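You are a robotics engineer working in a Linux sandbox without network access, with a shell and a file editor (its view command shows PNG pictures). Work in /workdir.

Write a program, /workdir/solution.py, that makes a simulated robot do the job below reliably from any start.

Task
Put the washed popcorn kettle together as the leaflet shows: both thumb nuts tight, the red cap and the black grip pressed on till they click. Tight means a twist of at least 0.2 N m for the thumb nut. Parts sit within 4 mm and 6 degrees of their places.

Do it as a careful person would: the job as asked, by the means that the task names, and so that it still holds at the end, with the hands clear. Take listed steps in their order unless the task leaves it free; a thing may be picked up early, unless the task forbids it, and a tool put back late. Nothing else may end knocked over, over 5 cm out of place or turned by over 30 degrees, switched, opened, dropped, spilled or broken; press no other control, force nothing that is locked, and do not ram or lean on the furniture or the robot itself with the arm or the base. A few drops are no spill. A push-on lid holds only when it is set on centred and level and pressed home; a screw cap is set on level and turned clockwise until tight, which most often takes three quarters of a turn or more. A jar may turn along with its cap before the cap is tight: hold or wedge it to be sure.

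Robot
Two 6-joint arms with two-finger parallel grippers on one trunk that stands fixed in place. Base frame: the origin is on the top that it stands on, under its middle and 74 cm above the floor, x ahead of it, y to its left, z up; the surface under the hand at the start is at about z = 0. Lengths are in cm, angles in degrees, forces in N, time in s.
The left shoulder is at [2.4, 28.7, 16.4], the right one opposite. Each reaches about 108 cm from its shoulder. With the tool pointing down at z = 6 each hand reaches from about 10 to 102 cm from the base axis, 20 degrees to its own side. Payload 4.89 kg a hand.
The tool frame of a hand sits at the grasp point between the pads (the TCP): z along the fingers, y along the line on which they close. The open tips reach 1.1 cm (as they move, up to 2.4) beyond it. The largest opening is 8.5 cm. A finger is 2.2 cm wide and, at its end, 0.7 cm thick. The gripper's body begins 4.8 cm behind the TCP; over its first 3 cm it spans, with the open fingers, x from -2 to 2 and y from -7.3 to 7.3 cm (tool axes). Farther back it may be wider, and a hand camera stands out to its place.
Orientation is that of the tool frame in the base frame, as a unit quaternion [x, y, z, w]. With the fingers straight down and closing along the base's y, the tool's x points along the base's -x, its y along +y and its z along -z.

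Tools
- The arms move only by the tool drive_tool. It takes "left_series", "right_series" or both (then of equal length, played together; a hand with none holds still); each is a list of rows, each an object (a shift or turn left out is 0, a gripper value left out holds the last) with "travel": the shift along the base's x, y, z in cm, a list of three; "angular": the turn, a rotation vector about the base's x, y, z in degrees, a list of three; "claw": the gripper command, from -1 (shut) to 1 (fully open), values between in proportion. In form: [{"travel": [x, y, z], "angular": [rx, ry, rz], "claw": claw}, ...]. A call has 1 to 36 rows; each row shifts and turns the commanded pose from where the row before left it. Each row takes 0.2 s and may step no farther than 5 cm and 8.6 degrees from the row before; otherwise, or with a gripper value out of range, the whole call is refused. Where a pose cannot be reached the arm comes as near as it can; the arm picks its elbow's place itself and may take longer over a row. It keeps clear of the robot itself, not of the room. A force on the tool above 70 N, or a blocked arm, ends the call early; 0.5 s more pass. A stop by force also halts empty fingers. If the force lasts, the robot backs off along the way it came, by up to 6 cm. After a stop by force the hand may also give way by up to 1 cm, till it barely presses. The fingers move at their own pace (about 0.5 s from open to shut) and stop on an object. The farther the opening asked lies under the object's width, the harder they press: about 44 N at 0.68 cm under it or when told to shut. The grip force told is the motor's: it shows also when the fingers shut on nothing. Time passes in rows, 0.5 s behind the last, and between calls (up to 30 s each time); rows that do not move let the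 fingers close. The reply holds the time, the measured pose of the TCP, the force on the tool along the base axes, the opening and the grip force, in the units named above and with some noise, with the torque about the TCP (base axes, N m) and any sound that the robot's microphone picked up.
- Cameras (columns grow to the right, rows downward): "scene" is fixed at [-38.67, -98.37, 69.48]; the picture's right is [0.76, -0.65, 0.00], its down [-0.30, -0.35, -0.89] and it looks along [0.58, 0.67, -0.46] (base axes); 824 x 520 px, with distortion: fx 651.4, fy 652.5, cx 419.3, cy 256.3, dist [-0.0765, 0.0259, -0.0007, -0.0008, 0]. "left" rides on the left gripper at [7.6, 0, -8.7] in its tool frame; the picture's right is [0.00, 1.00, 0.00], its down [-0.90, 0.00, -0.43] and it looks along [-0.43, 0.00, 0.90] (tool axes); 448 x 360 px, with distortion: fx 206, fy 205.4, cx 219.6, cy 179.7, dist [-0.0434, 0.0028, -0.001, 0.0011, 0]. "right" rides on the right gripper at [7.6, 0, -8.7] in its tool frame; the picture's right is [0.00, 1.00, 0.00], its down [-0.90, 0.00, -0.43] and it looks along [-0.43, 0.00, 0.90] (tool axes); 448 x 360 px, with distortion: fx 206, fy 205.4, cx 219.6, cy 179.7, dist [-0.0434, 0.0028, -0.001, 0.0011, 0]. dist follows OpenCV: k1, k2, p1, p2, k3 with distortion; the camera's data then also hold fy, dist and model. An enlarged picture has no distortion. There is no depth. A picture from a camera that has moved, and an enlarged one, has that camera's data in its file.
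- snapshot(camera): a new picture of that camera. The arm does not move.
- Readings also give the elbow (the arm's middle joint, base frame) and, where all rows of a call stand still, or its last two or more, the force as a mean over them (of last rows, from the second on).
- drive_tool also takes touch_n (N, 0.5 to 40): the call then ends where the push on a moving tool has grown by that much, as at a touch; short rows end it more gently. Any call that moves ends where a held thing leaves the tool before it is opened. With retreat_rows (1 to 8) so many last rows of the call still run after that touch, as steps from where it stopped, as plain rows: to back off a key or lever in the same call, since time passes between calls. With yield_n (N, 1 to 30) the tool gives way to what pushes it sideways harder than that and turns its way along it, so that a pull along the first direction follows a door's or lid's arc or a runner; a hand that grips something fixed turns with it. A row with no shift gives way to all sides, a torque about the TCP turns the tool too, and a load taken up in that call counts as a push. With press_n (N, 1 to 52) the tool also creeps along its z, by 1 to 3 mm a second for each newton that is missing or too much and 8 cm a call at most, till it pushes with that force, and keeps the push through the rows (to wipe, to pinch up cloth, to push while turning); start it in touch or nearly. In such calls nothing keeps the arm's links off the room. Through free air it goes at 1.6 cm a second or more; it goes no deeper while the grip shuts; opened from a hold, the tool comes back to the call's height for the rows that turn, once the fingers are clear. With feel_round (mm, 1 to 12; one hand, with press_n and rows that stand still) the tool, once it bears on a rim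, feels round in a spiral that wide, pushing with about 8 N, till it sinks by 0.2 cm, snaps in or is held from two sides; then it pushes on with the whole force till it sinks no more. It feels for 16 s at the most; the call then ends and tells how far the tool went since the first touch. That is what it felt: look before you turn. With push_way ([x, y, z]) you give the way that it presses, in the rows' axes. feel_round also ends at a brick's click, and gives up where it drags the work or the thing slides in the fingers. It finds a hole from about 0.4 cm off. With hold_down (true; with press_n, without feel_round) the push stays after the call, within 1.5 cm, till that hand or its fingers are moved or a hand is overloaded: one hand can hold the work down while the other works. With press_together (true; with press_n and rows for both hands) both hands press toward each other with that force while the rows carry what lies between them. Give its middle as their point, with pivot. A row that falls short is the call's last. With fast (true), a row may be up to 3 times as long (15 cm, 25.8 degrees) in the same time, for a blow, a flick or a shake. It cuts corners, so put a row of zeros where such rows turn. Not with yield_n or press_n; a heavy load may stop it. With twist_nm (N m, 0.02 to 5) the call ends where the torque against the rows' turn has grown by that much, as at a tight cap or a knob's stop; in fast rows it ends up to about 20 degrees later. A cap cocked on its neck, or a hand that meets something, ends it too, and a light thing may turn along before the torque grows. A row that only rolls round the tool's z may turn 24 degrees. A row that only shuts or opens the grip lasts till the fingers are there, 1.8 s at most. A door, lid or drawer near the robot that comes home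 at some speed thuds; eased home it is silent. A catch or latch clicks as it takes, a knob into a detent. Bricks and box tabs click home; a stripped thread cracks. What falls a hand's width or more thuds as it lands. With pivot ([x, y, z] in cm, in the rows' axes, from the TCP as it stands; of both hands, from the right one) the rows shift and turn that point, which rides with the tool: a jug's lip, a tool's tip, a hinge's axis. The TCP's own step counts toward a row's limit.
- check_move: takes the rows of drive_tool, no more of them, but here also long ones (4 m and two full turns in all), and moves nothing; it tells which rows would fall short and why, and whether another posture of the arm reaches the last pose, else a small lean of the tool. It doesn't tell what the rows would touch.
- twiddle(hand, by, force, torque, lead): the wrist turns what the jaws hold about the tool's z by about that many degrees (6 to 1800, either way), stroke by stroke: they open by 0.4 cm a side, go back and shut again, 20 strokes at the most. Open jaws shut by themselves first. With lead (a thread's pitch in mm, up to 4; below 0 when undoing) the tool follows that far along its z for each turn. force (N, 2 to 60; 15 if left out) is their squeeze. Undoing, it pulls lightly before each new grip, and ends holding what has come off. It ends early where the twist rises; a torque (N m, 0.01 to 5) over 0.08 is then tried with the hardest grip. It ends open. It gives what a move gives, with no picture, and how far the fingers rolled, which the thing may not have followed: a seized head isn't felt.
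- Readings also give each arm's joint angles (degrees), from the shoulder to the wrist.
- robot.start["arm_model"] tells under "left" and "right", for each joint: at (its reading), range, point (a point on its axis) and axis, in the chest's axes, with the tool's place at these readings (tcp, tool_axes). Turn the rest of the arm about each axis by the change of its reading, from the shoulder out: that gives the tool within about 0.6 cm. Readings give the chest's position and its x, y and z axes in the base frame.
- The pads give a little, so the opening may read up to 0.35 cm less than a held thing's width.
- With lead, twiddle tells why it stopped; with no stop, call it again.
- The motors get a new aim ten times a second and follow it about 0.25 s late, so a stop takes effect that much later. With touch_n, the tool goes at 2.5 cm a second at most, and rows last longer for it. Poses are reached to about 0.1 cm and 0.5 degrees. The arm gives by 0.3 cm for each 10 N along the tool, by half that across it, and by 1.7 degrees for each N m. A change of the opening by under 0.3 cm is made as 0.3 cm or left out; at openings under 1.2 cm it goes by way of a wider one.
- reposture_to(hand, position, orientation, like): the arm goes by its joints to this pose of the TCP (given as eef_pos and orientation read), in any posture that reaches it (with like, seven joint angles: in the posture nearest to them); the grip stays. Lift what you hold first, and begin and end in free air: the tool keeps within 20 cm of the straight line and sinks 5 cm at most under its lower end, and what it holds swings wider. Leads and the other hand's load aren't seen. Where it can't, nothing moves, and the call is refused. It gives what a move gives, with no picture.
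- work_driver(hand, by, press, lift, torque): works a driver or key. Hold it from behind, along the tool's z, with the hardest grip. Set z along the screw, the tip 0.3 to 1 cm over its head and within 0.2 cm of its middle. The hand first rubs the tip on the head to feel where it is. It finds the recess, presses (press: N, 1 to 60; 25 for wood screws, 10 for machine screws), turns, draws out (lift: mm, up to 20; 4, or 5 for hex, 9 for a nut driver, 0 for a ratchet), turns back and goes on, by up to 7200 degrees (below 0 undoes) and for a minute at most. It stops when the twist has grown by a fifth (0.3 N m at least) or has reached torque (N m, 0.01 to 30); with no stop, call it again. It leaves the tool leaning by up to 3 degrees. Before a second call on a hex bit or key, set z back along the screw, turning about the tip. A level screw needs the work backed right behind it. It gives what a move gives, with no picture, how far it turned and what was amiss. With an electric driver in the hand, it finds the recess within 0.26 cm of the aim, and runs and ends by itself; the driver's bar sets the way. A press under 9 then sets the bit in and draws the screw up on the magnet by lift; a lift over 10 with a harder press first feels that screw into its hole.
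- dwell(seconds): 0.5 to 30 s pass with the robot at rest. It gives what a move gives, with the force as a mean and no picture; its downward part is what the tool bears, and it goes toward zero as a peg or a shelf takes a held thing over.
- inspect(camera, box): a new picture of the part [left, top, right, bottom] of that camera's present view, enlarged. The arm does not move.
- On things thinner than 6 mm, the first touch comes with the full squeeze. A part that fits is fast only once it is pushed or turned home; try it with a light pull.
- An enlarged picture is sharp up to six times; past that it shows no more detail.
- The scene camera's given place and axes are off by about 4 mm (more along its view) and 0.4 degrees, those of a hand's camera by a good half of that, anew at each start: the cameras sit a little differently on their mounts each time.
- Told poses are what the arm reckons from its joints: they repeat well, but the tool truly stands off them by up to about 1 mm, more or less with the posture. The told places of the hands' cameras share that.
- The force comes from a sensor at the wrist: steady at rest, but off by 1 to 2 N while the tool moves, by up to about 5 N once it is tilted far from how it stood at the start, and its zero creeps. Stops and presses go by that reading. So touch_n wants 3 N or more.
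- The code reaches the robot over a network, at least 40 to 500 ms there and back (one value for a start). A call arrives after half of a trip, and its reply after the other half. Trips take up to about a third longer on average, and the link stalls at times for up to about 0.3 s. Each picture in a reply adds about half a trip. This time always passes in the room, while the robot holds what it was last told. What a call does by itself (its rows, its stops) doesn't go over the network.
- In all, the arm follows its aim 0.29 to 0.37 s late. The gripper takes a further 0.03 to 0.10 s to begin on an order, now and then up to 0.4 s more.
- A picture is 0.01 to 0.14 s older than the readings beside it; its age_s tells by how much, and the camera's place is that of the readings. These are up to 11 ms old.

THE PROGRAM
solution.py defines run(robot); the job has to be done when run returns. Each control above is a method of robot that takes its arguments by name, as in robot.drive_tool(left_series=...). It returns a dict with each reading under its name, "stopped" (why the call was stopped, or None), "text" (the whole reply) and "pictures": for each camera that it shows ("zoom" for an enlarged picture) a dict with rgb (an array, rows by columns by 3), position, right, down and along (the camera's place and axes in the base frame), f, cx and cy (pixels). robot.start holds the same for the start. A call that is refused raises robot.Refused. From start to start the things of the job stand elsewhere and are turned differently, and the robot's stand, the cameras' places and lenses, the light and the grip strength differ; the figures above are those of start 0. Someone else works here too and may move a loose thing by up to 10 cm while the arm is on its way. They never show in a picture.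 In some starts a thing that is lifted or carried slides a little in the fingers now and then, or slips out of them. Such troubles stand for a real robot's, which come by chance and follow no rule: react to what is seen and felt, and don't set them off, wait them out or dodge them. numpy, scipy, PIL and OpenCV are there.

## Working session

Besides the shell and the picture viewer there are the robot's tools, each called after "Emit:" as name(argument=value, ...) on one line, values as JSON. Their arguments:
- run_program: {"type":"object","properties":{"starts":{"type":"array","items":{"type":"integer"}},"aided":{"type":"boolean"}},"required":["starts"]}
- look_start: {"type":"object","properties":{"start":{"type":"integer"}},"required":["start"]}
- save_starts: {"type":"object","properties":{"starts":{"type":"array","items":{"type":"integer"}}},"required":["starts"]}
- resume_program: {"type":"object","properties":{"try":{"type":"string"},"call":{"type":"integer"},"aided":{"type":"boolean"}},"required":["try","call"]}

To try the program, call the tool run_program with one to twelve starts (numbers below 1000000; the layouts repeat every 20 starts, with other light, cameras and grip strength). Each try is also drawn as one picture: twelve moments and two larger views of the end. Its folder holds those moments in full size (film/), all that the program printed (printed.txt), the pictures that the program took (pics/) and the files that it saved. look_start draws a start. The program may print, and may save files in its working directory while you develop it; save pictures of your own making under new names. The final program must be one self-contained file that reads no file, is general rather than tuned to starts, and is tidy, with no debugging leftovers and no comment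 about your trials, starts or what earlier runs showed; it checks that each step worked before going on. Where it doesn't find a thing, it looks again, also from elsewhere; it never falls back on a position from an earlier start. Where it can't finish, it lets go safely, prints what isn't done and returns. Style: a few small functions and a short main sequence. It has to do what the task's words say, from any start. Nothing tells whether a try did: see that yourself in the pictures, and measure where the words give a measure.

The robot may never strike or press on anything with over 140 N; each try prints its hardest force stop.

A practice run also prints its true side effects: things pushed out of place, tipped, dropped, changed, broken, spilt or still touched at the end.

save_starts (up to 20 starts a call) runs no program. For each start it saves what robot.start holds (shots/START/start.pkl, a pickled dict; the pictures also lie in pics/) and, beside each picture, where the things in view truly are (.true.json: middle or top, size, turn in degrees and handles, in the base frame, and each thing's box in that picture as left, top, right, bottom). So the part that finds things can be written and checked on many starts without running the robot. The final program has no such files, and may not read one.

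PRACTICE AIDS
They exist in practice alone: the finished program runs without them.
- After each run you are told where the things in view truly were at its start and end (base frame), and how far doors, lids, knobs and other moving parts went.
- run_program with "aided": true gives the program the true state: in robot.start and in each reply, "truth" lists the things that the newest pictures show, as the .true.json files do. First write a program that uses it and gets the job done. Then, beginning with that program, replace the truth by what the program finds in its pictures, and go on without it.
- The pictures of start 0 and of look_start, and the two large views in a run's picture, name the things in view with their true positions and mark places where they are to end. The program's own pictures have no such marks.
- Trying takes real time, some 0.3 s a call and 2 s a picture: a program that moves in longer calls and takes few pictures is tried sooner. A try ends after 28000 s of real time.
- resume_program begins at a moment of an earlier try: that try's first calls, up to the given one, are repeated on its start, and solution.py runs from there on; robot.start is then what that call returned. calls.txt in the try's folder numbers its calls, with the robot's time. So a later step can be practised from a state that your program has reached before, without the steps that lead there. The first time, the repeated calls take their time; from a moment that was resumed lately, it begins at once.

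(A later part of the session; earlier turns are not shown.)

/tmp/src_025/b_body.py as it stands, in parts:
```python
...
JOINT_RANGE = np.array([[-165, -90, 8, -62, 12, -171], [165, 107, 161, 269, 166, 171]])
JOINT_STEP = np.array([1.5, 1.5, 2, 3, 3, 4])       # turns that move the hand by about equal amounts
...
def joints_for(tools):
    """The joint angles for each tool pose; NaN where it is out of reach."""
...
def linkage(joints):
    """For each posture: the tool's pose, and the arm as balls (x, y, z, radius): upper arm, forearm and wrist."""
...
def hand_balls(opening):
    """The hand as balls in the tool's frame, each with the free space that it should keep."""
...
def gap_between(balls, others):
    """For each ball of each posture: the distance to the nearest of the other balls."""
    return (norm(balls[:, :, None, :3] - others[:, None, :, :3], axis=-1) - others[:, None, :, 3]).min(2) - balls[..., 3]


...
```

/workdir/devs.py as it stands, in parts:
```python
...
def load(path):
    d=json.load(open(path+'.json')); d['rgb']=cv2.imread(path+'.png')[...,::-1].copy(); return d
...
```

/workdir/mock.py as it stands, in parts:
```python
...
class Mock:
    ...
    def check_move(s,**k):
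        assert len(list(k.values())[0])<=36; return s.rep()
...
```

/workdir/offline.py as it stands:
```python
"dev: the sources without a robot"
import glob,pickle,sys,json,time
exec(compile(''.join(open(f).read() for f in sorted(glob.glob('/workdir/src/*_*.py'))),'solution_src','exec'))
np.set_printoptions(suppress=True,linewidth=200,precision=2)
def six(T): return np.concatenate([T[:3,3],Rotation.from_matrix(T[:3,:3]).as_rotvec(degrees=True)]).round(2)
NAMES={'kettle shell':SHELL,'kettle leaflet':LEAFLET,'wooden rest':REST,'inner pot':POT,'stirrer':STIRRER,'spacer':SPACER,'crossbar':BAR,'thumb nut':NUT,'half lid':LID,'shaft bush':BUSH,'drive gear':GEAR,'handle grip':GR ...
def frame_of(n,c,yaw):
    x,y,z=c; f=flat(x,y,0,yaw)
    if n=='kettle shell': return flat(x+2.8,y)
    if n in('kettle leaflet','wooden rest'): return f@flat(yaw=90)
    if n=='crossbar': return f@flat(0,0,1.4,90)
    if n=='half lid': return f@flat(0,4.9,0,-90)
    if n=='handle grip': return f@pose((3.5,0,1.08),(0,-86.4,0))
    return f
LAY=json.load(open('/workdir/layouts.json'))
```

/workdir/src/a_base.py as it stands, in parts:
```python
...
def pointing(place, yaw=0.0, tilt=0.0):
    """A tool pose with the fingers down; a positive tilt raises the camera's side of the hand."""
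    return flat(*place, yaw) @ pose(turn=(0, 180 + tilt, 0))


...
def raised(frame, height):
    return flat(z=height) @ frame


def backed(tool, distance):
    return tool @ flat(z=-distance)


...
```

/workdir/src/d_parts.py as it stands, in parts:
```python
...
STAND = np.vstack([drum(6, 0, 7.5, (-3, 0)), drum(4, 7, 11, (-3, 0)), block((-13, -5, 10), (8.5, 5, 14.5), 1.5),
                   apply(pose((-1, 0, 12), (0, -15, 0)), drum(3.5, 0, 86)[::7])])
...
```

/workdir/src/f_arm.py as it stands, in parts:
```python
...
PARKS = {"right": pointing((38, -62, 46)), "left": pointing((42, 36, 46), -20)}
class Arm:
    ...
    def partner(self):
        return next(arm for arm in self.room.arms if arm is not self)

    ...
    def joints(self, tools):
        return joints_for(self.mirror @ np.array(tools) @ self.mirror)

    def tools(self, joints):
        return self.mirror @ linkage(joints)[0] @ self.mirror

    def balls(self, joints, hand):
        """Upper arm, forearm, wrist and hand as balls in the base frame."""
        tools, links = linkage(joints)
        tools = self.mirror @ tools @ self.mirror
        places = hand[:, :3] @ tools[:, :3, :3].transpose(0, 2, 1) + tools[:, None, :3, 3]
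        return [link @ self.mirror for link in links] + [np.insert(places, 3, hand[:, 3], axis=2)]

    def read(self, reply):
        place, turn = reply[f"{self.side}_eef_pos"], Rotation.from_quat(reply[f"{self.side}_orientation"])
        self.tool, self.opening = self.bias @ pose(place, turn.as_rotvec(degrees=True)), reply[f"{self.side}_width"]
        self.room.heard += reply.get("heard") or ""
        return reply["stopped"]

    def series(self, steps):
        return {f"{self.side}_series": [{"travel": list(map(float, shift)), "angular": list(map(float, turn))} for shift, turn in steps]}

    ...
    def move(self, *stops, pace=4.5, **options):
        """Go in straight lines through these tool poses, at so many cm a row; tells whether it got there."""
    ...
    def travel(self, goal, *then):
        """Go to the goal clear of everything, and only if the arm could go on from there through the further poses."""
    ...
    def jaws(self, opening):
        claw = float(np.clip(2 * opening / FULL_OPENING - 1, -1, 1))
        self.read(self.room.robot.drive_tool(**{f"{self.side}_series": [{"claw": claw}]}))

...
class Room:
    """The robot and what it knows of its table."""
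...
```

View /tmp/m.png

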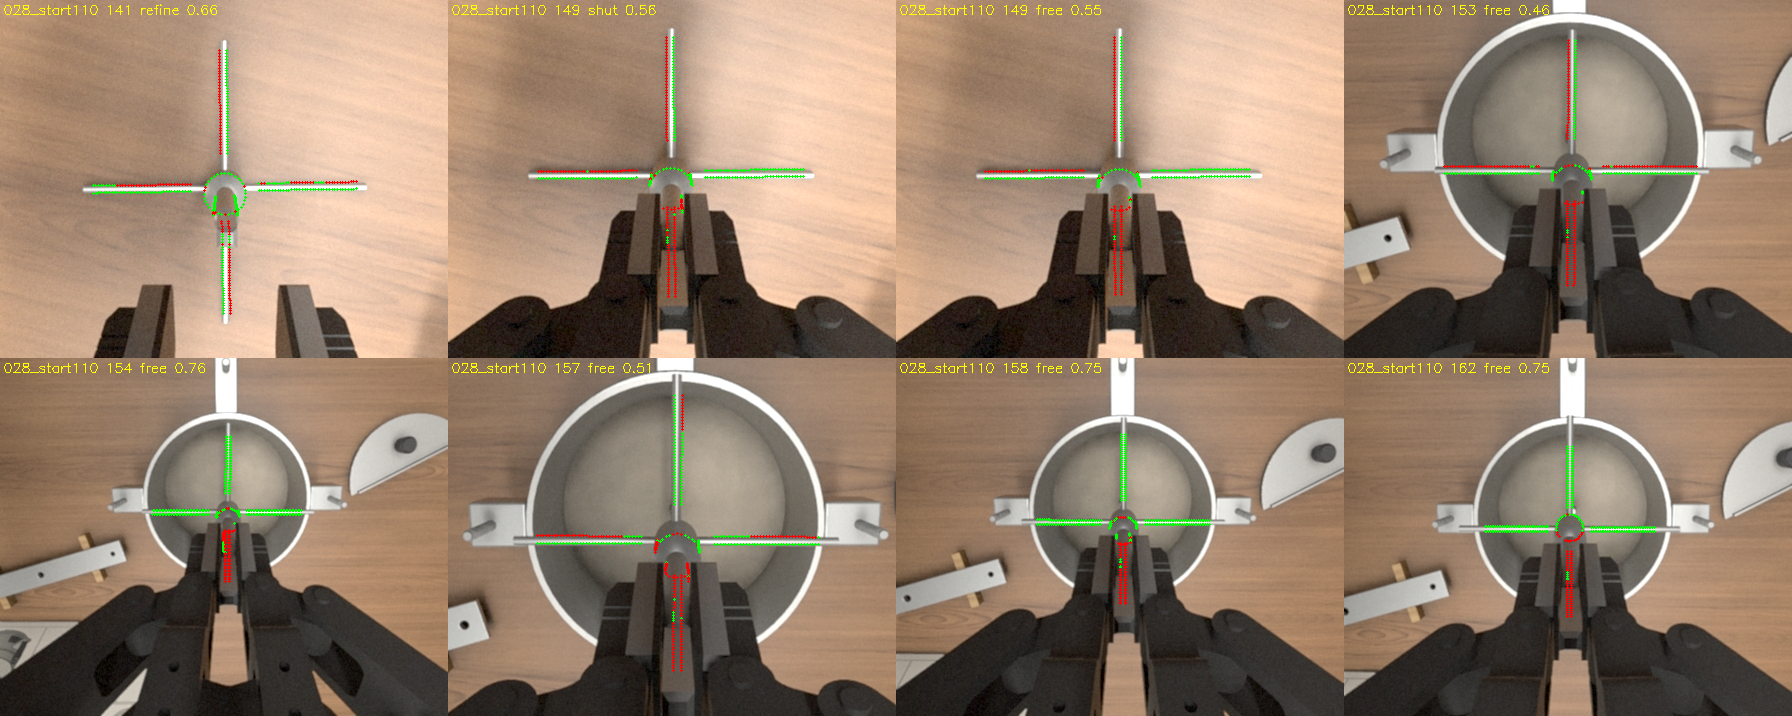

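```bash
cd /workdir && cat /tmp/sc.py; ls exp; cat exp/selfcol.py 2>/dev/null | head -70; cat mock.py
```

```text
exec(open('/workdir/offline.py').read())
import re,collections
D=pickle.load(open('runs/026_start72/selfcol.pkl','rb'))
print(collections.Counter(re.search(r'\(row \d+: ([^;]*)',t).group(1) if 'row ' in t and 'every' not in t else 'ok' for Q,t in D))
stand=cKDTree(STAND); hb=hand_balls(8.5)
OK=[];BAD=[]
for Q,t in D:
    if 'every row' in t: OK+=list(Q[14::3]); continue
    m=re.search(r'\(row (\d+): ([^;]*)',t); r=int(m.group(1))
    OK+=list(Q[14:r-2:2])
    if 'body' in m.group(2): BAD.append(Q[r-1])
OK=np.array(OK);BAD=np.array(BAD); print(len(OK),len(BAD))
pickle.dump((OK,BAD),open('/tmp/sc.pkl','wb'))
def groups(Q):
    tools,(up,fo,wr)=linkage(Q); hand=np.insert(hb[:,:3]@tools[:,:3,:3].transpose(0,2,1)+tools[:,None,:3,3],3,hb[:,3],axis=2)
    A={'fore':fo,'wr0':wr[:,:4],'wr1':wr[:,4:7],'wr2':wr[:,7:],'fing':hand[:,:18],'body':hand[:,18:20],'cam':hand[:,20:22],'back':hand[:,22:]}
    B={'foot':up[:,:2],'col':up[:,2:6],'sh':up[:,6:9],'upper':up[:,9:],'elbow':fo[:,:3],'fore':fo[:,3:]}
    G={}
    for a,x in A.items():
        for b,y in B.items():
            if a=='fore' and b not in('foot','col') or (a[:2]=='wr' and b=='fore'): continue
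            G[a+'/'+b]=gap_between(x,y).min(1)
        G[a+'/stand']=(stand.query(x[...,:3])[0]-x[...,3]).min(1)
    return G
GO,GB=groups(OK),groups(BAD); names=list(GO); MB=np.array([GB[k] for k in names])
for i,k in enumerate(names):
    sel=MB.argmin(0)==i
    if sel.any() or GO[k].min()<3: print('%-12s ok min %.1f p0.3 %.1f | bad n %d'%(k,GO[k].min(),np.percentile(GO[k],.3),sel.sum()),np.sort(GB[k][sel]).round(1)[-12:])
print()
hb=hand_balls(3.4)
for n,name in ((0,'thumb nut'),(6,'half lid'),(10,'spacer'),(11,'handle grip'),(13,'shaft bush')):
    t=min([t for t in LAY[str(n)] if t['name']==name],key=lambda t:norm(np.array([t['c'][0],abs(t['c'][1])])-(6,32)))
    f=frame_of(name,t['c'],t['yaw']); k=NAMES[name]; T=f@k.grasps; T=T[(lean(T)<.6)&(T[:,2,3]>0)]
    print(n,name,t['c'])
    for side in (1,-1):
        M=np.diag([1,side,1,1]); Q=joints_for(M@T@M); Q2=joints_for(M@backed(T,7)@M); ok=np.isfinite(Q+Q2).all(1)
        if not ok.any(): continue
        G=groups(Q[ok]); G2=groups(Q2[ok]); A=np.minimum(*[np.array([g[k]+(1.5 if 'stand' in k or '/fore' in k or '/elbow' in k else 0) for k in names]) for g in (G,G2)])
        for i in np.argsort(-A.min(0))[:3]: print('   side',side,'lean %d'%(180-tilt_of(T[ok][i])),[(names[j],round(float(A[j,i]),1)) for j in np.argsort(A[:,i])[:3]])
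print('GRIP')
hb=hand_balls(4.35)
for c in ((19,37),(20,39)):
  for yaw in (30,60):
    f=flat(*c,0,yaw)@centred(GRIP,GRIP.rests[0]); T=f@GRIP.grasps; T=T[(lean(T)<.6)&(T[:,2,3]>0)]
    for side in (1,-1):
        M=np.diag([1,side,1,1]); Q=joints_for(M@T@M); Q2=joints_for(M@backed(T,7)@M); ok=np.isfinite(Q+Q2).all(1)
        if not ok.any(): continue
        G=groups(Q[ok]); G2=groups(Q2[ok]); A=np.minimum(*[np.array([g[k]+(1.5 if 'stand' in k or '/fore' in k or '/elbow' in k else 0) for k in names]) for g in (G,G2)])
        for i in np.argsort(-A.min(0))[:2]: print(c,yaw,'side',side,'lean %d'%(180-tilt_of(T[ok][i])),[(names[j],round(float(A[j,i]),1)) for j in np.argsort(A[:,i])[:3]])
common.py
e1.py
e2.py
e3.py
e4.py
e5.py
e6.py
flip.py
lay.py
log.py
selfcol.py
survey_only.py
import pickle,re
def run(robot):
    r=robot.start; print(r['text'][:1500])
    robot.snapshot(camera='scene'); robot.snapshot(camera='left'); robot.snapshot(camera='right')
    def tool(r): return pose(r['right_eef_pos'],Rotation.from_quat(r['right_orientation']).as_rotvec(degrees=True))
    def series(T): return [{'travel':list(map(float,s)),'angular':list(map(float,t))} for s,t in map(step_between,T,T[1:])]
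    T=tool(r); print('model joints',joints_for(T[None]))
    r=robot.drive_tool(right_series=[{'travel':[0,0,3]}]*5); print(r['text'][:600]); T=tool(r)
    q0=joints_for(T[None])[0]; q1=joints_for(pointing((42,-42,30))[None])[0]
    r=robot.drive_tool(right_series=series([T,*linkage(np.linspace(q0,q1,37)[1:])[0]])); print(r['text'][:600]); T=tool(r); q0=joints_for(T[None])[0]
    rng=np.random.default_rng(0); D=[]; stand=cKDTree(STAND); hb=hand_balls(2)
    while len(D)<700:
        G=flat(*rng.uniform((-5,-70,2),(50,20,25)),rng.uniform(0,360))@pose(turn=(0,180+rng.choice([0,15,30,45,45,60,90]),0))@flat(yaw=rng.uniform(0,360))
        q=joints_for(G[None])
        if np.isnan(q).any(): continue
        tools,(up,fo,wr)=linkage(q); hand=np.insert(apply(G,hb[:,:3]),3,hb[:,3],axis=1)[None]; outer=np.concatenate([wr,hand],1); al=np.concatenate([fo,outer],1)[0]
        g=min(gap_between(outer,up).min(),gap_between(hand,fo).min()+1.5,(stand.query(al[:,:3])[0]-al[:,3]).min())
        if not -3<g<6: continue
        Q=q0+(q[0]-q0)*np.concatenate([np.linspace(0,.6,15)[1:],np.linspace(.6,1,23)[1:]])[:,None]
        try: t=robot.check_move(right_series=series([T,*linkage(Q)[0]]))['text']
        except robot.Refused as e: continue
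        D.append((Q,t))
    pickle.dump(D,open('selfcol.pkl','wb'))
"dev: kinematic dry run"
exec(open('/workdir/offline.py').read())
class Mock:
    class Refused(Exception): pass
    def __init__(s):
        s.T={'left':pointing((54,15.3,36.3)),'right':pointing((58.7,-41.8,29.5))}; s.w={'left':8.52,'right':8.52}; s.t=0
        p=pickle.load(open('/workdir/runs/007_start21/survey.pkl','rb'))[0]['pictures']; s.start=dict(s.rep(),pictures=p)
    def rep(s,**k):
        r=dict(stopped=None,text='every row is in reach'); r.update(k)
        for a,T in s.T.items(): r.update({a+'_eef_pos':T[:3,3],a+'_orientation':Rotation.from_matrix(T[:3,:3]).as_quat(),a+'_width':s.w[a]})
        return r
    def check_move(s,**k):
        assert len(list(k.values())[0])<=36; return s.rep()
    def drive_tool(s,**k):
        for a in s.T:
            for row in k.get(a+'_series',[]):
                s.t+=.2
                if 'claw' in row: s.w[a]=4.26*(row['claw']+1)
                else:
                    assert norm(row['travel'])<=5 and norm(row['angular'])<=8.6
                    s.T[a]=stepped(s.T[a],np.array(row['travel']),row['angular'])
        s.t+=.8
        return s.rep(heard='snap' if 'press_n' in k else None)
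    def twiddle(s,hand,**k): s.T[hand]=raised(s.T[hand],-.55); return s.rep(stopped='torque asked for')
def look_closely(arm,thing): return True
def has_slid(arm): return False
def close_on(arm,thing,tool):
    arm.move(tool); arm.jaws(thing.kind.width); arm.part,arm.hold=thing,inv(arm.tool)@thing.pose
    LOG.append('%s:%s%d/%d'%(thing.kind.name.split()[-1][:4],arm.side[0],180-tilt_of(tool),180-tilt_of(inv(arm.hold)))); return True
def lower(arm,place,seat): arm.move(place@inv(arm.hold)); return True
def sink(arm,h): arm.move(raised(arm.aim,h+.6-arm.aim[2,3])); return .6
_travel=Arm.travel
def travel(s,*a):
    t=time.time()
    try: _travel(s,*a)
    except NoWay: LOG.append('NOWAY(%s %s %.0fs)'%(s.side,a[0][:3,3].round(),time.time()-t)); raise
Arm.travel=travel
def find(room,things,views=OVERVIEWS):
    for side,tool in views:
        with suppress(NoWay): next(a for a in room.arms if a.side==side).travel(tool)
def survey(room,shell,leaflet,bar):
    for a in room.arms: a.move(raised(a.aim,max(42-a.aim[2,3],0)))
    for a in room.arms: a.travel(a.park)
    for t in LAYOUT:
        if t['name']=='wooden rest': room.things.append(Thing(REST))
        for th in room.things:
            if th.pose is None and th.kind is NAMES.get(t['name']):
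                th.pose=th.home=frame_of(t['name'],t['c'],t['yaw']); break
    room.wall=shell.pose[1,3]+64
    find(room,[])
    for a in room.arms[::-1]:
        for yaw in (0,90,-90,180):
            with suppress(NoWay): a.travel(pointing((*shell.pose[:2,3],17),yaw))
if __name__=='__main__':
  for n in sys.argv[1:]:
    LAYOUT=LAY[str(int(n)%20)]; LOG=[]; rng=np.random.default_rng(int(n)); t0=time.time(); r=Mock(); run(r)
    print(n,'cpu %.0f robot %.0f'%(time.time()-t0,r.t),' '.join(LOG),flush=True)
```

```bash
cd /workdir && grep -h check_move runs/028_start9[68]/printed.txt | cut -c1-260 | sed -n '1,4p;200,203p'; grep -n "===== drive gear" -A30 runs/028_start98/printed.txt | cut -c1-220
```

```text
459  939   check_move: right hand would fall short: row 24, 25 (row 24: the arm would meet the robot's body; short by 0.9 cm and 2.0 degrees; no clear posture reaches the last pose from here; it does with the tool turned by
460  939   check_move: right hand would fall short: row 29, 30 (row 29: the arm would meet the robot's body; short by 1.4 cm and 1.0 degrees; no clear posture reaches the last pose from here; it does with the tool turned by
461  939   check_move: right hand would fall short: row 23, 24 (row 23: the arm would meet the robot's body; short by 0.6 cm and 2.0 degrees; no clear posture reaches the last pose from here; it does with the tool turned by
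462  939   check_move: right hand would fall short: row 22, 23 (row 22: the arm would meet the robot's body; short by 0.5 cm and 2.0 degrees; no clear posture reaches the last pose from here; it does with the tool turned by
662  939   check_move: right hand would fall short: row 22, 23 (row 22: the arm would meet the robot's body; short by 0.6 cm and 1.0 degrees; no clear posture reaches the last pose from here; it does with the tool turned by
663  939   check_move: right hand would fall short: row 25, 26 (row 25: the arm would meet the robot's body; short by 0.8 cm and 2.0 degrees; no clear posture reaches the last pose from here; it does with the tool turned by
664  939   check_move: right hand would fall short: row 26, 27 (row 26: the arm would meet the robot's body; short by 0.7 cm and 2.0 degrees; no clear posture reaches the last pose from here; it does with the tool turned by
665  939   check_move: right hand would fall short: row 25, 26 (row 25: the arm would meet the robot's body; short by 0.5 cm and 2.0 degrees; no clear posture reaches the last pose from here; it does with the tool turned by
237:459  932 ===== drive gear [18.7 45.1] real 1391
238-460  932    see r shaft 0.95 at [35.    2.85  2.5 ] yaw -0.8 tilt 0 n 109 d [-0.   -0.08] -0.1 
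239-462  934   check_move: right hand would fall short: row 26 (row 26: the arm would meet the robot's body; short by 2.8 cm and 0.0 degrees; no clear posture reaches the last pose from here; it does with the tool turned
240-463  934   check_move: right hand would fall short: row 28 (row 28: the arm would meet the robot's body; short by 2.8 cm and 0.0 degrees; no clear posture reaches the last pose from here; it does with the tool turned
241-464  934   check_move: right hand would fall short: row 28 (row 28: the arm would meet the robot's body; short by 2.8 cm and 0.0 degrees; no clear posture reaches the last pose from here; it does with the tool turned
242-465  934   check_move: right hand would fall short: row 25 (row 25: the arm would meet the robot's body; short by 2.8 cm and 0.0 degrees; no clear posture reaches the last pose from here; it does with the tool turned
243-465  934   ! travel NoWay the right arm has no free way
244-468  940    see r drive gear 0.93 at [18.7  45.17  0.  ] yaw -45.3 tilt 0 n 268 d [-0.05  0.08] -0.1 true-c [0. 0. 0.] yaw -45.0 tilt 0
245-468  940    see r drive gear 0.93 at [18.7  45.17  0.  ] yaw -45.3 tilt 0 n 268 d [-0.05  0.08] -0.1 true-c [0. 0. 0.] yaw -45.0 tilt 0
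246-468  940    see r drive gear 0.35 at [19.   44.93  2.6 ] yaw -40.2 tilt 90 n 224 d [-0.31  0.4 ] 5.0 
247-468  940    see r drive gear 0.58 at [18.7  45.17  1.6 ] yaw 134.6 tilt 180 n 224 d [-0.05  0.08] -0.1 true-c [ 0.  0. -0.] yaw -45.0 tilt 0
248-476  954    shut 0.94 w 4.96 [-0.04 -0.01  0.    0.    0.    0.35]
249-476  954    free 0.93 w 4.96 [ 0.   -0.   -0.03 -0.2   0.06 -0.02]
250-477  955   ! take Trouble it could not be lifted
251-drive gear: it could not be lifted
252-477  955   >> put_back
253-478  955   check_move: right hand would fall short: row 2 (row 2: the arm would meet the robot's body; short by 3.7 cm and 0.0 degrees; another posture of the arm reaches the last pose)
254-479  955   check_move: right hand would fall short: row 3 (row 3: the arm would meet the robot's body; short by 0.5 cm and 0.0 degrees; another posture of the arm reaches the last pose)
255-480  955   check_move: right hand would fall short: row 1, 2, 3, 4 (row 1: the arm would meet the robot's body; short by 2.6 cm and 0.0 degrees; another posture of the arm reaches the last pose)
256-481  955   check_move: right hand would fall short: row 2 (row 2: the arm would meet the robot's body; short by 3.7 cm and 0.0 degrees; another posture of the arm reaches the last pose)
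257-481  955   ! travel NoWay the right arm has no free way
258-482  955   check_move: right hand would fall short: row 2 (row 2: the arm would meet the robot's body; short by 4.7 cm and 0.0 degrees; another posture of the arm reaches the last pose)
259-483  955   check_move: right hand would fall short: row 3 (row 3: the arm would meet the robot's body; short by 0.6 cm and 0.0 degrees; another posture of the arm reaches the last pose)
260-484  955   check_move: right hand would fall short: row 1, 2, 3, 4 (row 1: the arm would meet the robot's body; short by 2.7 cm and 0.0 degrees; another posture of the arm reaches the last pose)
261-485  955   check_move: right hand would fall short: row 2 (row 2: the arm would meet the robot's body; short by 4.7 cm and 0.0 degrees; another posture of the arm reaches the last pose)
262-485  955   ! travel NoWay the right arm has no free way
263-486  955   check_move: right hand would fall short: row 1, 2 (row 1: the arm would meet the robot's body; short by 2.2 cm and 0.0 degrees; no clear posture reaches the last pose from here)
264-487  955   check_move: right hand would fall short: row 5 (row 5: the arm would meet the robot's body; short by 3.4 cm and 0.0 degrees; no clear posture reaches the last pose from here)
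265-488  955   check_move: right hand would fall short: row 1, 2, 3, 4 (row 1: the arm would meet the robot's body; short by 2.7 cm and 0.0 degrees; no clear posture reaches the last pose from here)
266-489  955   check_move: right hand would fall short: row 1, 2 (row 1: the arm would meet the robot's body; short by 2.2 cm and 0.0 degrees; no clear posture reaches the last pose from here)
267-489  955   ! travel NoWay the right arm has no free way
```

```bash
cd /workdir && cat build.py && cat > exp/selfcol2.py <<'E'
import pickle,re,time
def run(robot):
    room=Room(robot); room.wall=200
    for arm in room.arms: arm.move(raised(arm.aim, max(42 - arm.aim[2, 3], 0)))
    for arm in room.arms: arm.travel(arm.park)
    rng=np.random.default_rng(); stand=cKDTree(STAND); hb=hand_balls(3.4); t0=time.time()
    def gap(arm,Q):
        up,fo,wr,hand=arm.balls(Q,hb); p=np.concatenate(arm.partner.balls(arm.partner.joints([arm.partner.park]),hb),1)
        outer=np.concatenate([wr,hand],1); al=np.concatenate([up[:,6:],fo,outer],1)
        return np.min([gap_between(outer,up).min(1),gap_between(hand,fo).min(1)+1.5,(stand.query(al[...,:3])[0]-al[...,3]).min(1)+1.5,gap_between(al,p).min(1)],0),(outer[...,2]-outer[...,3]).min(1)
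    S=[]
    while len(S)<900:
        arm=room.arms[rng.integers(2)]
        G=pointing(rng.uniform((-8,-62,2),(32,62,5 if rng.random()<.7 else 16)),rng.uniform(0,360),rng.choice([0,15,-15,30,-30,45,-45,45,-45,60,-60]))
        T=[backed(G,d) for d in np.arange(12,-2.1,-1)]; Q=arm.joints(T)
        if np.isnan(Q).any() or np.abs(np.diff(Q,axis=0)).max()>15: continue
        g,low=gap(arm,Q)
        if not(-2.5<g[-3]<6 and g[0]>2 and g[0]>g[-3]+.5 and low[-3]>-1): continue
        q0=arm.joints([arm.park])[0]
        for k in range(12):
            via=(q0+Q[0])/2+rng.normal(0,12,6)*JOINT_STEP*(k>0)
            P=np.vstack([np.linspace(q0,via,11)[1:],np.linspace(via,Q[0],11)[1:-1]])
            if (via>JOINT_RANGE[0]+5).all() and (via<JOINT_RANGE[1]-5).all() and gap(arm,P)[0].min()>min(g[0],6)-.3:
                S.append((arm,np.vstack([P,Q]))); break
    D=[]
    for opening,part in ((3.4,S),(8.5,S[:200])):
        for arm in room.arms: arm.jaws(opening)
        for arm,Q in part:
            stops=[arm.aim,*arm.tools(Q)]
            try: t=robot.check_move(**arm.series(map(step_between,stops,stops[1:])))['text']
            except robot.Refused as e: t='refused'
            D.append((arm.side,opening,Q,t))
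    pickle.dump(D,open('selfcol.pkl','wb')); print(time.time()-t0)
E
python3 build.py exp/selfcol2.py
```

```text
"""build.py [extra.py ...]: src/*.py (+ dev files) -> solution.py"""
import glob,sys
txt=''.join(open(f).read() for f in sorted(glob.glob('/workdir/src/*.py'))+sys.argv[1:])
open('/workdir/solution.py','w').write(txt); compile(txt,'solution.py','exec')
```

Emit:
run_program(starts=[93,96,97], aided=true)

```text
start 93: the program ran to its end; ended at 374 s after 1110 calls; force stops 0; side effects: none; picture: runs/029_start93/film.png
truly, at the start (base frame, cm): inner pot middle [62.8, 13.2, 4.1], turned 111.0 degrees; stirrer middle [29.2, -31.1, 6.3], turned -75.0 degrees; crossbar middle [45.5, -34.0, 1.7], turned -90.0 degrees; spacer middle [37.9, -57.7, 0.8], turned -49.0 degrees; half lid middle [10.0, 17.2, 1.5], turned 79.0 degrees; spacer middle [27.5, -43.7, 0.8], turned -39.0 degrees; half lid middle [34.8, 16.9, 1.5], turned -57.0 degrees; shaft bush middle [14.0, -48.5, 0.7], turned 65.0 degrees; drive gear middle [41.7, 32.0, 0.8], turned 136.0 degrees; thumb nut middle [45.2, -54.5, 0.8], turned 155.0 degrees; shaft cap middle [21.4, -49.5, 0.9], turned -13.0 degrees; handle grip middle [20.3, 23.3, 1.3], turned -6.0 degrees; kettle shell middle [32.2, -7.0, 6.2], turned -90.0 degrees; pod stand leaflet middle [88.6, 22.0, 13.3], turned 90.0 degrees
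truly, at the end (base frame, cm): inner pot middle [62.8, 13.2, 4.1], turned 111.0 degrees; stirrer middle [29.2, -31.1, 6.3], turned -75.0 degrees; crossbar middle [45.5, -34.0, 1.7], turned -90.0 degrees; spacer middle [37.9, -57.7, 0.8], turned -49.0 degrees; half lid middle [10.0, 17.2, 1.5], turned 79.0 degrees; spacer middle [27.5, -43.7, 0.8], turned -39.0 degrees; half lid middle [34.8, 16.9, 1.5], turned -57.0 degrees; shaft bush middle [14.0, -48.5, 0.7], turned 65.0 degrees; drive gear middle [41.7, 32.0, 0.8], turned 136.0 degrees; thumb nut middle [45.2, -54.5, 0.8], turned 155.0 degrees; shaft cap middle [21.4, -49.5, 0.9], turned -13.0 degrees; handle grip middle [20.3, 23.3, 1.3], turned -6.0 degrees
405.52280354499817

start 96: the program ran to its end; ended at 169 s after 1110 calls; force stops 0; side effects: none; picture: runs/029_start96/film.png
truly, at the start (base frame, cm): inner pot middle [50.9, 29.6, 4.1], turned -98.0 degrees; stirrer middle [31.1, -22.8, 6.3], turned 64.0 degrees; crossbar middle [45.5, -24.0, 1.7], turned -90.0 degrees; spacer middle [6.9, -22.7, 0.8], turned -30.0 degrees; half lid middle [9.4, 15.3, 1.5], turned 35.0 degrees; spacer middle [42.6, -39.6, 0.8], turned 40.0 degrees; half lid middle [32.3, 26.3, 1.5], turned -84.0 degrees; shaft bush middle [36.4, -41.4, 0.7], turned 170.0 degrees; drive gear middle [22.7, 44.7, 0.8], turned -16.0 degrees; thumb nut middle [50.6, -42.3, 0.8], turned 136.0 degrees; thumb nut middle [49.7, -49.5, 0.8], turned 130.0 degrees; shaft cap middle [10.4, -14.5, 0.9], turned 4.0 degrees; handle grip middle [32.3, 40.7, 1.3], turned 165.0 degrees; pod stand leaflet middle [88.6, 32.0, 13.3], turned 90.0 degrees; kettle leaflet middle [64.2, -25.0, 13.3], turned -88.0 degrees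; wooden rest middle [45.5, -24.0, 0.7], turned -90.0 degrees
truly, at the end (base frame, cm): inner pot middle [50.9, 29.6, 4.1], turned -98.0 degrees; stirrer middle [31.1, -22.8, 6.3], turned 64.0 degrees; crossbar middle [45.5, -24.0, 1.7], turned -90.0 degrees; spacer middle [6.9, -22.7, 0.8], turned -30.0 degrees; half lid middle [9.4, 15.3, 1.5], turned 35.0 degrees; spacer middle [42.6, -39.6, 0.8], turned 40.0 degrees; half lid middle [32.3, 26.3, 1.5], turned -84.0 degrees; shaft bush middle [36.4, -41.4, 0.7], turned 170.0 degrees; drive gear middle [22.7, 44.7, 0.8], turned -16.0 degrees; thumb nut middle [50.6, -42.3, 0.8], turned 136.0 degrees; thumb nut middle [49.7, -49.5, 0.8], turned 130.0 degrees; shaft cap middle [10.4, -14.5, 0.9], turned 4.0 degrees; handle grip middle [32.3, 40.7, 1.3], turned 165.0 degrees
284.5634524822235

start 97: the program ran to its end; ended at 197 s after 1110 calls; force stops 0; side effects: none; picture: runs/029_start97/film.png
truly, at the start (base frame, cm): inner pot middle [47.6, 31.3, 4.1], turned -13.0 degrees; stirrer middle [26.1, -20.1, 6.3], turned -33.0 degrees; crossbar middle [45.5, -24.0, 1.7], turned -90.0 degrees; spacer middle [38.8, -25.7, 0.8], turned -179.0 degrees; half lid middle [8.3, 17.5, 1.5], turned 159.0 degrees; spacer middle [37.4, -40.3, 0.8], turned -51.0 degrees; half lid middle [30.4, 28.1, 1.5], turned -69.0 degrees; shaft bush middle [8.1, -0.1, 0.7], turned 141.0 degrees; thumb nut middle [27.4, -38.2, 0.8], turned -137.0 degrees; shaft cap middle [32.9, -39.4, 0.9], turned -31.0 degrees; handle grip middle [37.2, 52.1, 1.3], turned -86.0 degrees; kettle leaflet middle [63.9, -24.0, 13.3], turned -90.0 degrees; wooden rest middle [45.5, -24.0, 0.7], turned -90.0 degrees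; pod stand leaflet middle [88.6, 32.0, 13.3], turned 90.0 degrees; kettle shell middle [32.2, 3.0, 6.2], turned -90.0 degrees; decaf pod carton middle [85.5, -19.0, 5.0], turned 95.0 degrees
truly, at the end (base frame, cm): inner pot middle [47.6, 31.3, 4.1], turned -13.0 degrees; stirrer middle [26.1, -20.1, 6.3], turned -33.0 degrees; crossbar middle [45.5, -24.0, 1.7], turned -90.0 degrees; spacer middle [38.8, -25.7, 0.8], turned -179.0 degrees; half lid middle [8.3, 17.5, 1.5], turned 159.0 degrees; spacer middle [37.4, -40.3, 0.8], turned -51.0 degrees; half lid middle [30.4, 28.1, 1.5], turned -69.0 degrees; shaft bush middle [8.1, -0.1, 0.7], turned 141.0 degrees; drive gear middle [18.7, 41.7, 0.8], turned 81.0 degrees; thumb nut middle [27.4, -38.2, 0.8], turned -137.0 degrees; thumb nut middle [4.0, -31.1, 0.8], turned -85.0 degrees; shaft cap middle [32.9, -39.4, 0.9], turned -31.0 degrees; handle grip middle [37.2, 52.1, 1.3], turned -86.0 degrees
296.5941061973572
```

```bash
cd /workdir && cat > /tmp/sc2.py <<'E'
exec(open('/workdir/offline.py').read())
import re,collections
def load2():
    OK=[];BAD=[];same=[];why=collections.Counter()
    for f in sorted(glob.glob('runs/029_start*/selfcol.pkl')):
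        D=pickle.load(open(f,'rb')); first=[]
        for side,op,Q,t in D:
            if t=='refused': first.append(-1); continue
            m=re.search(r'\(row (\d+): ([^;]*); short by ([\d.]+)',t); r=int(m.group(1)) if m else 99; first.append(r)
            why[m.group(2) if m else 'ok']+=1
            if op>4: continue
            if r==99: OK+=[(side,q) for q in Q[[22,27,30,33]]]
            elif 'body' in m.group(2):
                if r>20: OK.append((side,Q[r-2])); BAD.append((side,Q[r-1],float(m.group(3))))
                else: why['early']+=1
        same+=list(zip(first[:200],first[900:]))
    return OK,BAD,np.array(same),why
OK,BAD,same,why=load2()
stand=cKDTree(STAND); hb=hand_balls(3.4)
def groups(S,hb=hb):
    Q=np.array([s[1] for s in S]); left=np.array([s[0]=='left' for s in S])
    tools,(up,fo,wr)=linkage(Q); hand=np.insert(hb[:,:3]@tools[:,:3,:3].transpose(0,2,1)+tools[:,None,:3,3],3,hb[:,3],axis=2)
    M=np.diag([1,-1,1,1]); P={}
    for side in ('left','right'):
        T=PARKS[side]; T=M@T@M if side=='left' else T
        P[side]=np.concatenate(linkage(joints_for(T[None]))[1][:2],1)[0]@M
    pa=np.where(left[:,None,None],P['right'],P['left'])
    fi=np.arange(18).reshape(2,9)
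    A={'upper':up[:,9:],'elbow':fo[:,:3],'fore':fo[:,3:],'wr0':wr[:,:4],'wr1':wr[:,4:7],'wr2':wr[:,7:],'tips':hand[:,fi[:,:6].ravel()],'links':hand[:,fi[:,6:].ravel()],'body':hand[:,18:20],'cam':hand[:,20:22],'back':hand[:,22:]}
    B={'foot':up[:,:2],'col':up[:,2:6],'sh':up[:,6:9],'upper':up[:,9:],'elbow':fo[:,:3],'fore':fo[:,3:],'Pfoot':pa[:,:2],'Pcol':pa[:,2:6],'Psh':pa[:,6:9],'Pupper':pa[:,9:19],'Pfore':pa[:,19:]}
    G={}
    for a,x in A.items():
        for b,y in B.items():
            if b[0]!='P' and (a in('upper','elbow') or a=='fore' and b not in('foot','col') or (a[:2]=='wr' and b=='fore')): continue
            G[a+'/'+b]=gap_between(x,y).min(1)
        G[a+'/stand']=(stand.query(x[...,:3])[0]-x[...,3]).min(1)
    return G
if __name__=='__main__':
  print(why,len(OK),len(BAD)); s=same[(same<99).any(1)&(same>20).all(1)]; print('opening effect',collections.Counter(np.clip(s[:,1]-s[:,0],-6,6)))
  print(collections.Counter(b[2] for b in BAD))
  GO,GB=groups(OK),groups(BAD); names=list(GO); MO=np.array([GO[k] for k in names]); MB=np.array([GB[k] for k in names])
  thr=np.minimum(np.sort(MO,1)[:,2],4); R=MB-thr[:,None]
  for i,k in enumerate(names):
    sel=R.argmin(0)==i
    if sel.sum()>1: print('%-12s ok min %.1f thr %.1f | bad n %3d'%(k,GO[k].min(),thr[i],sel.sum()),np.percentile(GB[k][sel],[0,10,50,90,100]).round(1))
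E
python3 /tmp/sc2.py
```

```text
Counter({'ok': 2028, "the arm would meet the robot's body": 967, 'the arm would meet the other arm': 299, 'early': 8, 'joint 2 at its end (1 is at the shoulder)': 3, "the arm can't take that pose from this posture": 2, 'joint 3 at its end (1 is at the shoulder)': 1}) 7460 768
opening effect Counter({np.int64(0): 107, np.int64(-6): 28, np.int64(1): 24, np.int64(-3): 21, np.int64(-4): 15, np.int64(2): 12, np.int64(-1): 9, np.int64(6): 8, np.int64(-2): 5, np.int64(4): 3, np.int64(-5): 2, np.int64(3): 2})
Counter({1.0: 201, 0.9: 110, 0.4: 104, 0.6: 100, 0.8: 88, 0.5: 87, 1.1: 38, 0.7: 15, 1.3: 14, 1.2: 11})
upper/stand  ok min -1.3 thr 1.2 | bad n   4 [-3.2 -1.8  2.   3.3  3.7]
fore/col     ok min 3.6 thr 3.7 | bad n  53 [3.7 3.7 3.8 4.2 5.3]
fore/stand   ok min 2.4 thr 3.1 | bad n  10 [2.7 2.8 4.9 6.4 6.6]
wr0/col      ok min 3.3 thr 3.4 | bad n  79 [2.4 2.7 3.2 3.4 3.4]
wr0/upper    ok min 4.4 thr 4.0 | bad n  12 [4.  4.4 4.7 4.9 4.9]
wr0/stand    ok min -3.6 thr -3.3 | bad n  12 [-3.8 -0.5  0.7  1.2  1.2]
wr1/Psh      ok min 3.3 thr 3.5 | bad n   2 [3.7 3.8 4.1 4.4 4.5]
wr1/stand    ok min -3.6 thr -2.4 | bad n   6 [-3.8 -2.5 -0.1  0.3  0.4]
tips/foot    ok min -0.3 thr 0.2 | bad n  17 [1.3 1.5 2.2 2.6 3. ]
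tips/col     ok min 1.5 thr 2.0 | bad n 126 [0.7 2.  3.5 4.1 4.6]
tips/sh      ok min 0.5 thr 1.2 | bad n   9 [-0.   0.5  1.   1.7  2.1]
tips/upper   ok min 3.1 thr 3.6 | bad n  54 [2.5 3.  3.4 3.8 4. ]
tips/Pcol    ok min 1.9 thr 4.0 | bad n  11 [1.6 3.  3.8 4.5 4.6]
tips/stand   ok min -0.6 thr -0.6 | bad n  80 [-0.6 -0.4 -0.1  1.4  3.3]
links/foot   ok min 1.5 thr 1.7 | bad n   9 [2.1 2.1 2.7 3.5 3.5]
links/col    ok min 2.0 thr 2.0 | bad n  11 [1.4 1.4 1.9 2.8 3.1]
links/sh     ok min 1.3 thr 1.7 | bad n  12 [0.8 0.9 1.3 1.6 1.6]
links/upper  ok min 3.5 thr 3.7 | bad n  40 [3.2 3.4 3.8 4.3 6.1]
links/Pfoot  ok min 1.9 thr 2.9 | bad n   9 [2.5 2.7 3.5 4.5 4.7]
links/Pcol   ok min 2.5 thr 2.8 | bad n   3 [2.6 2.6 2.6 3.9 4.2]
links/stand  ok min -1.7 thr -1.6 | bad n  26 [-1.5 -1.3 -0.9  0.2  1.1]
body/sh      ok min 3.5 thr 3.6 | bad n  12 [3.2 3.5 3.6 3.9 3.9]
body/fore    ok min 3.8 thr 3.9 | bad n   2 [3.9 3.9 4.  4.1 4.2]
body/stand   ok min -3.5 thr -3.2 | bad n   2 [-2.6 -2.6 -2.4 -2.2 -2.2]
cam/col      ok min 1.8 thr 1.9 | bad n   6 [1.5 1.6 1.8 2.  2.1]
cam/sh       ok min -0.1 thr 0.1 | bad n   3 [-0.5 -0.4 -0.3 -0.2 -0.2]
cam/upper    ok min 2.7 thr 2.8 | bad n 116 [1.9 2.3 2.7 3.1 5. ]
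cam/stand    ok min -1.8 thr -1.7 | bad n  10 [-1.7 -1.3 -1.1 -0.4  0.2]
back/upper   ok min 3.3 thr 3.6 | bad n  11 [3.  3.1 3.3 3.4 3.4]
back/stand   ok min -2.2 thr -2.0 | bad n  11 [-1.7 -1.4  0.2  0.6  1.1]
```

View /workdir/start0/pics/000_scene.png

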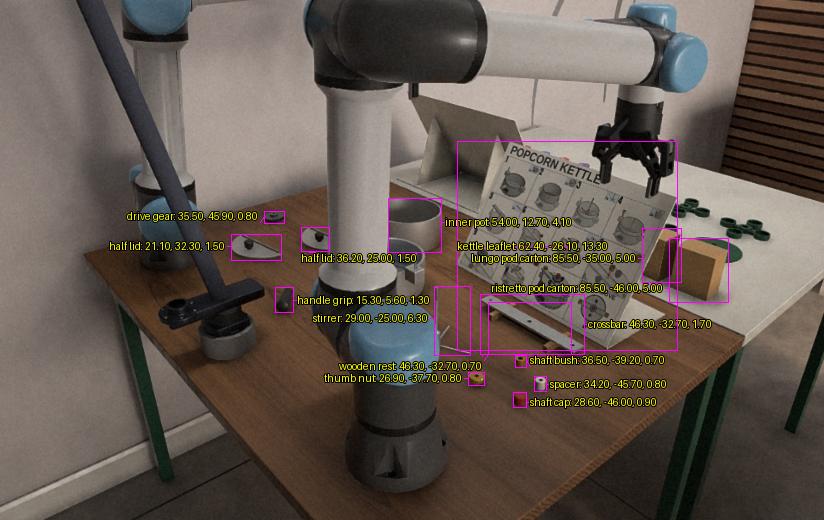

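```bash
cd /workdir && python3 -c "import matplotlib; print(matplotlib.__version__)"; python3 -c "import torch" ; python3 -c "import jax"; python3 - <<'E'
import pickle,glob,re,collections
c=collections.Counter()
for f in sorted(glob.glob('runs/029_start*/selfcol.pkl')):
    for side,op,Q,t in pickle.load(open(f,'rb')):
        m=re.search(r'\(row (\d+): ([^;]*); short by ([\d.]+)',t)
        if m and 'other arm' in m.group(2): c[side,int(m.group(1))//5*5]+=1
print(sorted(c.items()))
E
```

```text
[(('left', 15), 7), (('left', 20), 38), (('left', 25), 53), (('left', 30), 45), (('right', 15), 3), (('right', 20), 51), (('right', 25), 62), (('right', 30), 40)]Traceback (most recent call last):
  File "<string>", line 1, in <module>
    import matplotlib; print(matplotlib.__version__)
    ^^^^^^^^^^^^^^^^^
ModuleNotFoundError: No module named 'matplotlib'
Traceback (most recent call last):
  File "<string>", line 1, in <module>
    import torch
ModuleNotFoundError: No module named 'torch'
Traceback (most recent call last):
  File "<string>", line 1, in <module>
    import jax
ModuleNotFoundError: No module named 'jax'
```

```bash
cd /workdir && cat > /tmp/sc3.py <<'E'
__name__='x'
exec(open('/tmp/sc2.py').read())
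from scipy.optimize import least_squares
OK=[];BAD=[];ARM=[]
for f in sorted(glob.glob('runs/029_start*/selfcol.pkl')):
    for side,op,Q,t in pickle.load(open(f,'rb')):
        if t=='refused' or op>4: continue
        m=re.search(r'\(row (\d+): ([^;]*); short by ([\d.]+)',t); r=int(m.group(1)) if m else 99
        if r==99: OK+=[(side,q) for q in Q[[26,33]]]
        elif r>20 and 'meet' in m.group(2): OK.append((side,Q[r-2])); (BAD if 'body' in m.group(2) else ARM).append((side,Q[r-1]))
GO=groups(OK); names=list(GO); MO=np.array([GO[k] for k in names])
GB=groups(ARM); MB=np.array([GB[k] for k in names]); R=MB+100*np.array(['/P' not in k for k in names])[:,None]
print('other arm')
for i,k in enumerate(names):
    sel=R.argmin(0)==i
    if sel.sum()>1: print('%-12s ok min %.1f | bad n %3d'%(k,GO[k].min(),sel.sum()),np.percentile(GB[k][sel],[0,10,50,90,100]).round(1))
def allballs(S):
    Q=np.array([s[1] for s in S]); tools,(up,fo,wr)=linkage(Q); hand=np.insert(hb[:,:3]@tools[:,:3,:3].transpose(0,2,1)+tools[:,None,:3,3],3,hb[:,3],axis=2)
    return np.concatenate([up[:,9:],fo,wr,hand],1)
GB=groups(BAD); MB=np.array([GB[k] for k in names]); other=MB[['stand' not in k for k in names]].min(0)
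SB=allballs([b for b,o in zip(BAD,other) if o>5.5]); SO=allballs(OK); print(SB.shape)
d=stand.query(SB[...,:3])[0]-SB[...,3]; j=d.argmin(1); P=SB[np.arange(len(j)),j]
for p,jj,dd in sorted(zip(P.round(1).tolist(),j,d.min(1)),key=lambda a:a[0][2])[::4]: print(p,jj,'%.1f'%dd)
pickle.dump((SB,SO),open('/tmp/sb.pkl','wb'))
E
python3 /tmp/sc3.py
```

```text
other arm
wr0/Psh      ok min 1.5 | bad n  14 [1.  1.7 2.8 3.8 4.1]
wr0/Pupper   ok min 0.5 | bad n  14 [0.3 2.1 2.8 4.1 4.4]
wr1/Pupper   ok min 1.2 | bad n   2 [2.1 2.2 2.6 3.  3.1]
tips/Pcol    ok min 1.8 | bad n   3 [1.6 1.6 1.7 1.8 1.8]
tips/Psh     ok min 0.5 | bad n  23 [0.  0.2 1.7 2.4 3.2]
links/Pcol   ok min 2.0 | bad n   7 [1.7 1.8 2.7 3.4 3.7]
links/Psh    ok min 0.9 | bad n  51 [0.6 0.8 1.9 3.1 4.2]
links/Pupper ok min 2.3 | bad n   2 [2.5 2.6 3.  3.4 3.5]
cam/Pcol     ok min 1.2 | bad n   3 [0.9 1.  1.4 1.7 1.7]
cam/Psh      ok min -0.1 | bad n  54 [-0.8 -0.3  1.1  2.2  2.7]
cam/Pupper   ok min 1.8 | bad n  11 [1.2 1.6 2.1 2.6 3. ]
back/Psh     ok min -0.6 | bad n  39 [-0.9 -0.3  1.2  2.1  2.7]
back/Pupper  ok min 1.9 | bad n   2 [1.5 1.6 2.  2.4 2.5]
(144, 55, 4)
[0.2, -5.8, 0.4, 0.5] 41 0.2
[0.2, -6.5, 4.7, 1.5] 39 -0.2
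[-1.1, 5.0, 5.6, 1.5] 48 -0.8
[-1.9, -5.8, 6.7, 1.4] 47 -1.2
[11.6, 5.3, 8.5, 1.8] 40 1.6
[3.8, -4.5, 9.3, 1.8] 49 -0.9
[7.0, -2.5, 9.9, 1.4] 38 -1.0
[9.7, 5.0, 10.5, 1.8] 49 -0.5
[-6.4, -4.7, 11.1, 1.5] 39 -0.8
[11.5, 1.3, 11.9, 4.0] 50 -0.9
[-6.8, -5.2, 12.4, 1.8] 49 -1.3
[6.2, -5.1, 13.3, 1.8] 49 -1.2
[11.7, 0.8, 13.6, 2.6] 54 0.6
[2.9, -3.5, 14.2, 1.4] 47 -1.0
[4.5, 3.4, 14.5, 1.4] 47 -1.0
[8.9, 1.3, 14.7, 2.0] 52 -1.2
[11.2, 4.6, 15.1, 2.0] 52 0.8
[3.3, -1.3, 15.3, 1.4] 47 -0.3
[-1.7, -3.7, 15.7, 2.0] 52 -1.5
[6.7, 4.0, 16.1, 4.0] 50 -2.3
[0.7, 2.2, 16.6, 0.6] 42 -0.2
[2.1, 0.8, 16.9, 2.0] 52 -1.0
[0.2, 3.2, 17.5, 1.4] 38 -0.7
[1.6, -0.5, 17.8, 0.6] 36 0.0
[5.3, 1.2, 18.3, 4.2] 25 -0.3
[0.5, 0.3, 19.2, 0.6] 45 -0.1
[1.8, 0.0, 20.2, 1.8] 40 -0.5
[4.3, 1.8, 21.8, 4.2] 25 0.2
[4.1, 4.1, 22.3, 4.2] 25 1.0
[3.5, 3.0, 24.6, 4.2] 25 0.5
[-1.4, -1.7, 27.9, 2.0] 52 -1.1
[1.5, -0.9, 28.9, 4.2] 25 -0.8
[0.6, 0.4, 30.9, 4.2] 26 -1.1
[1.1, 4.9, 32.5, 4.2] 25 1.2
[0.7, 5.0, 34.1, 4.2] 25 1.2
[-1.1, 5.8, 38.9, 4.2] 25 1.3
```

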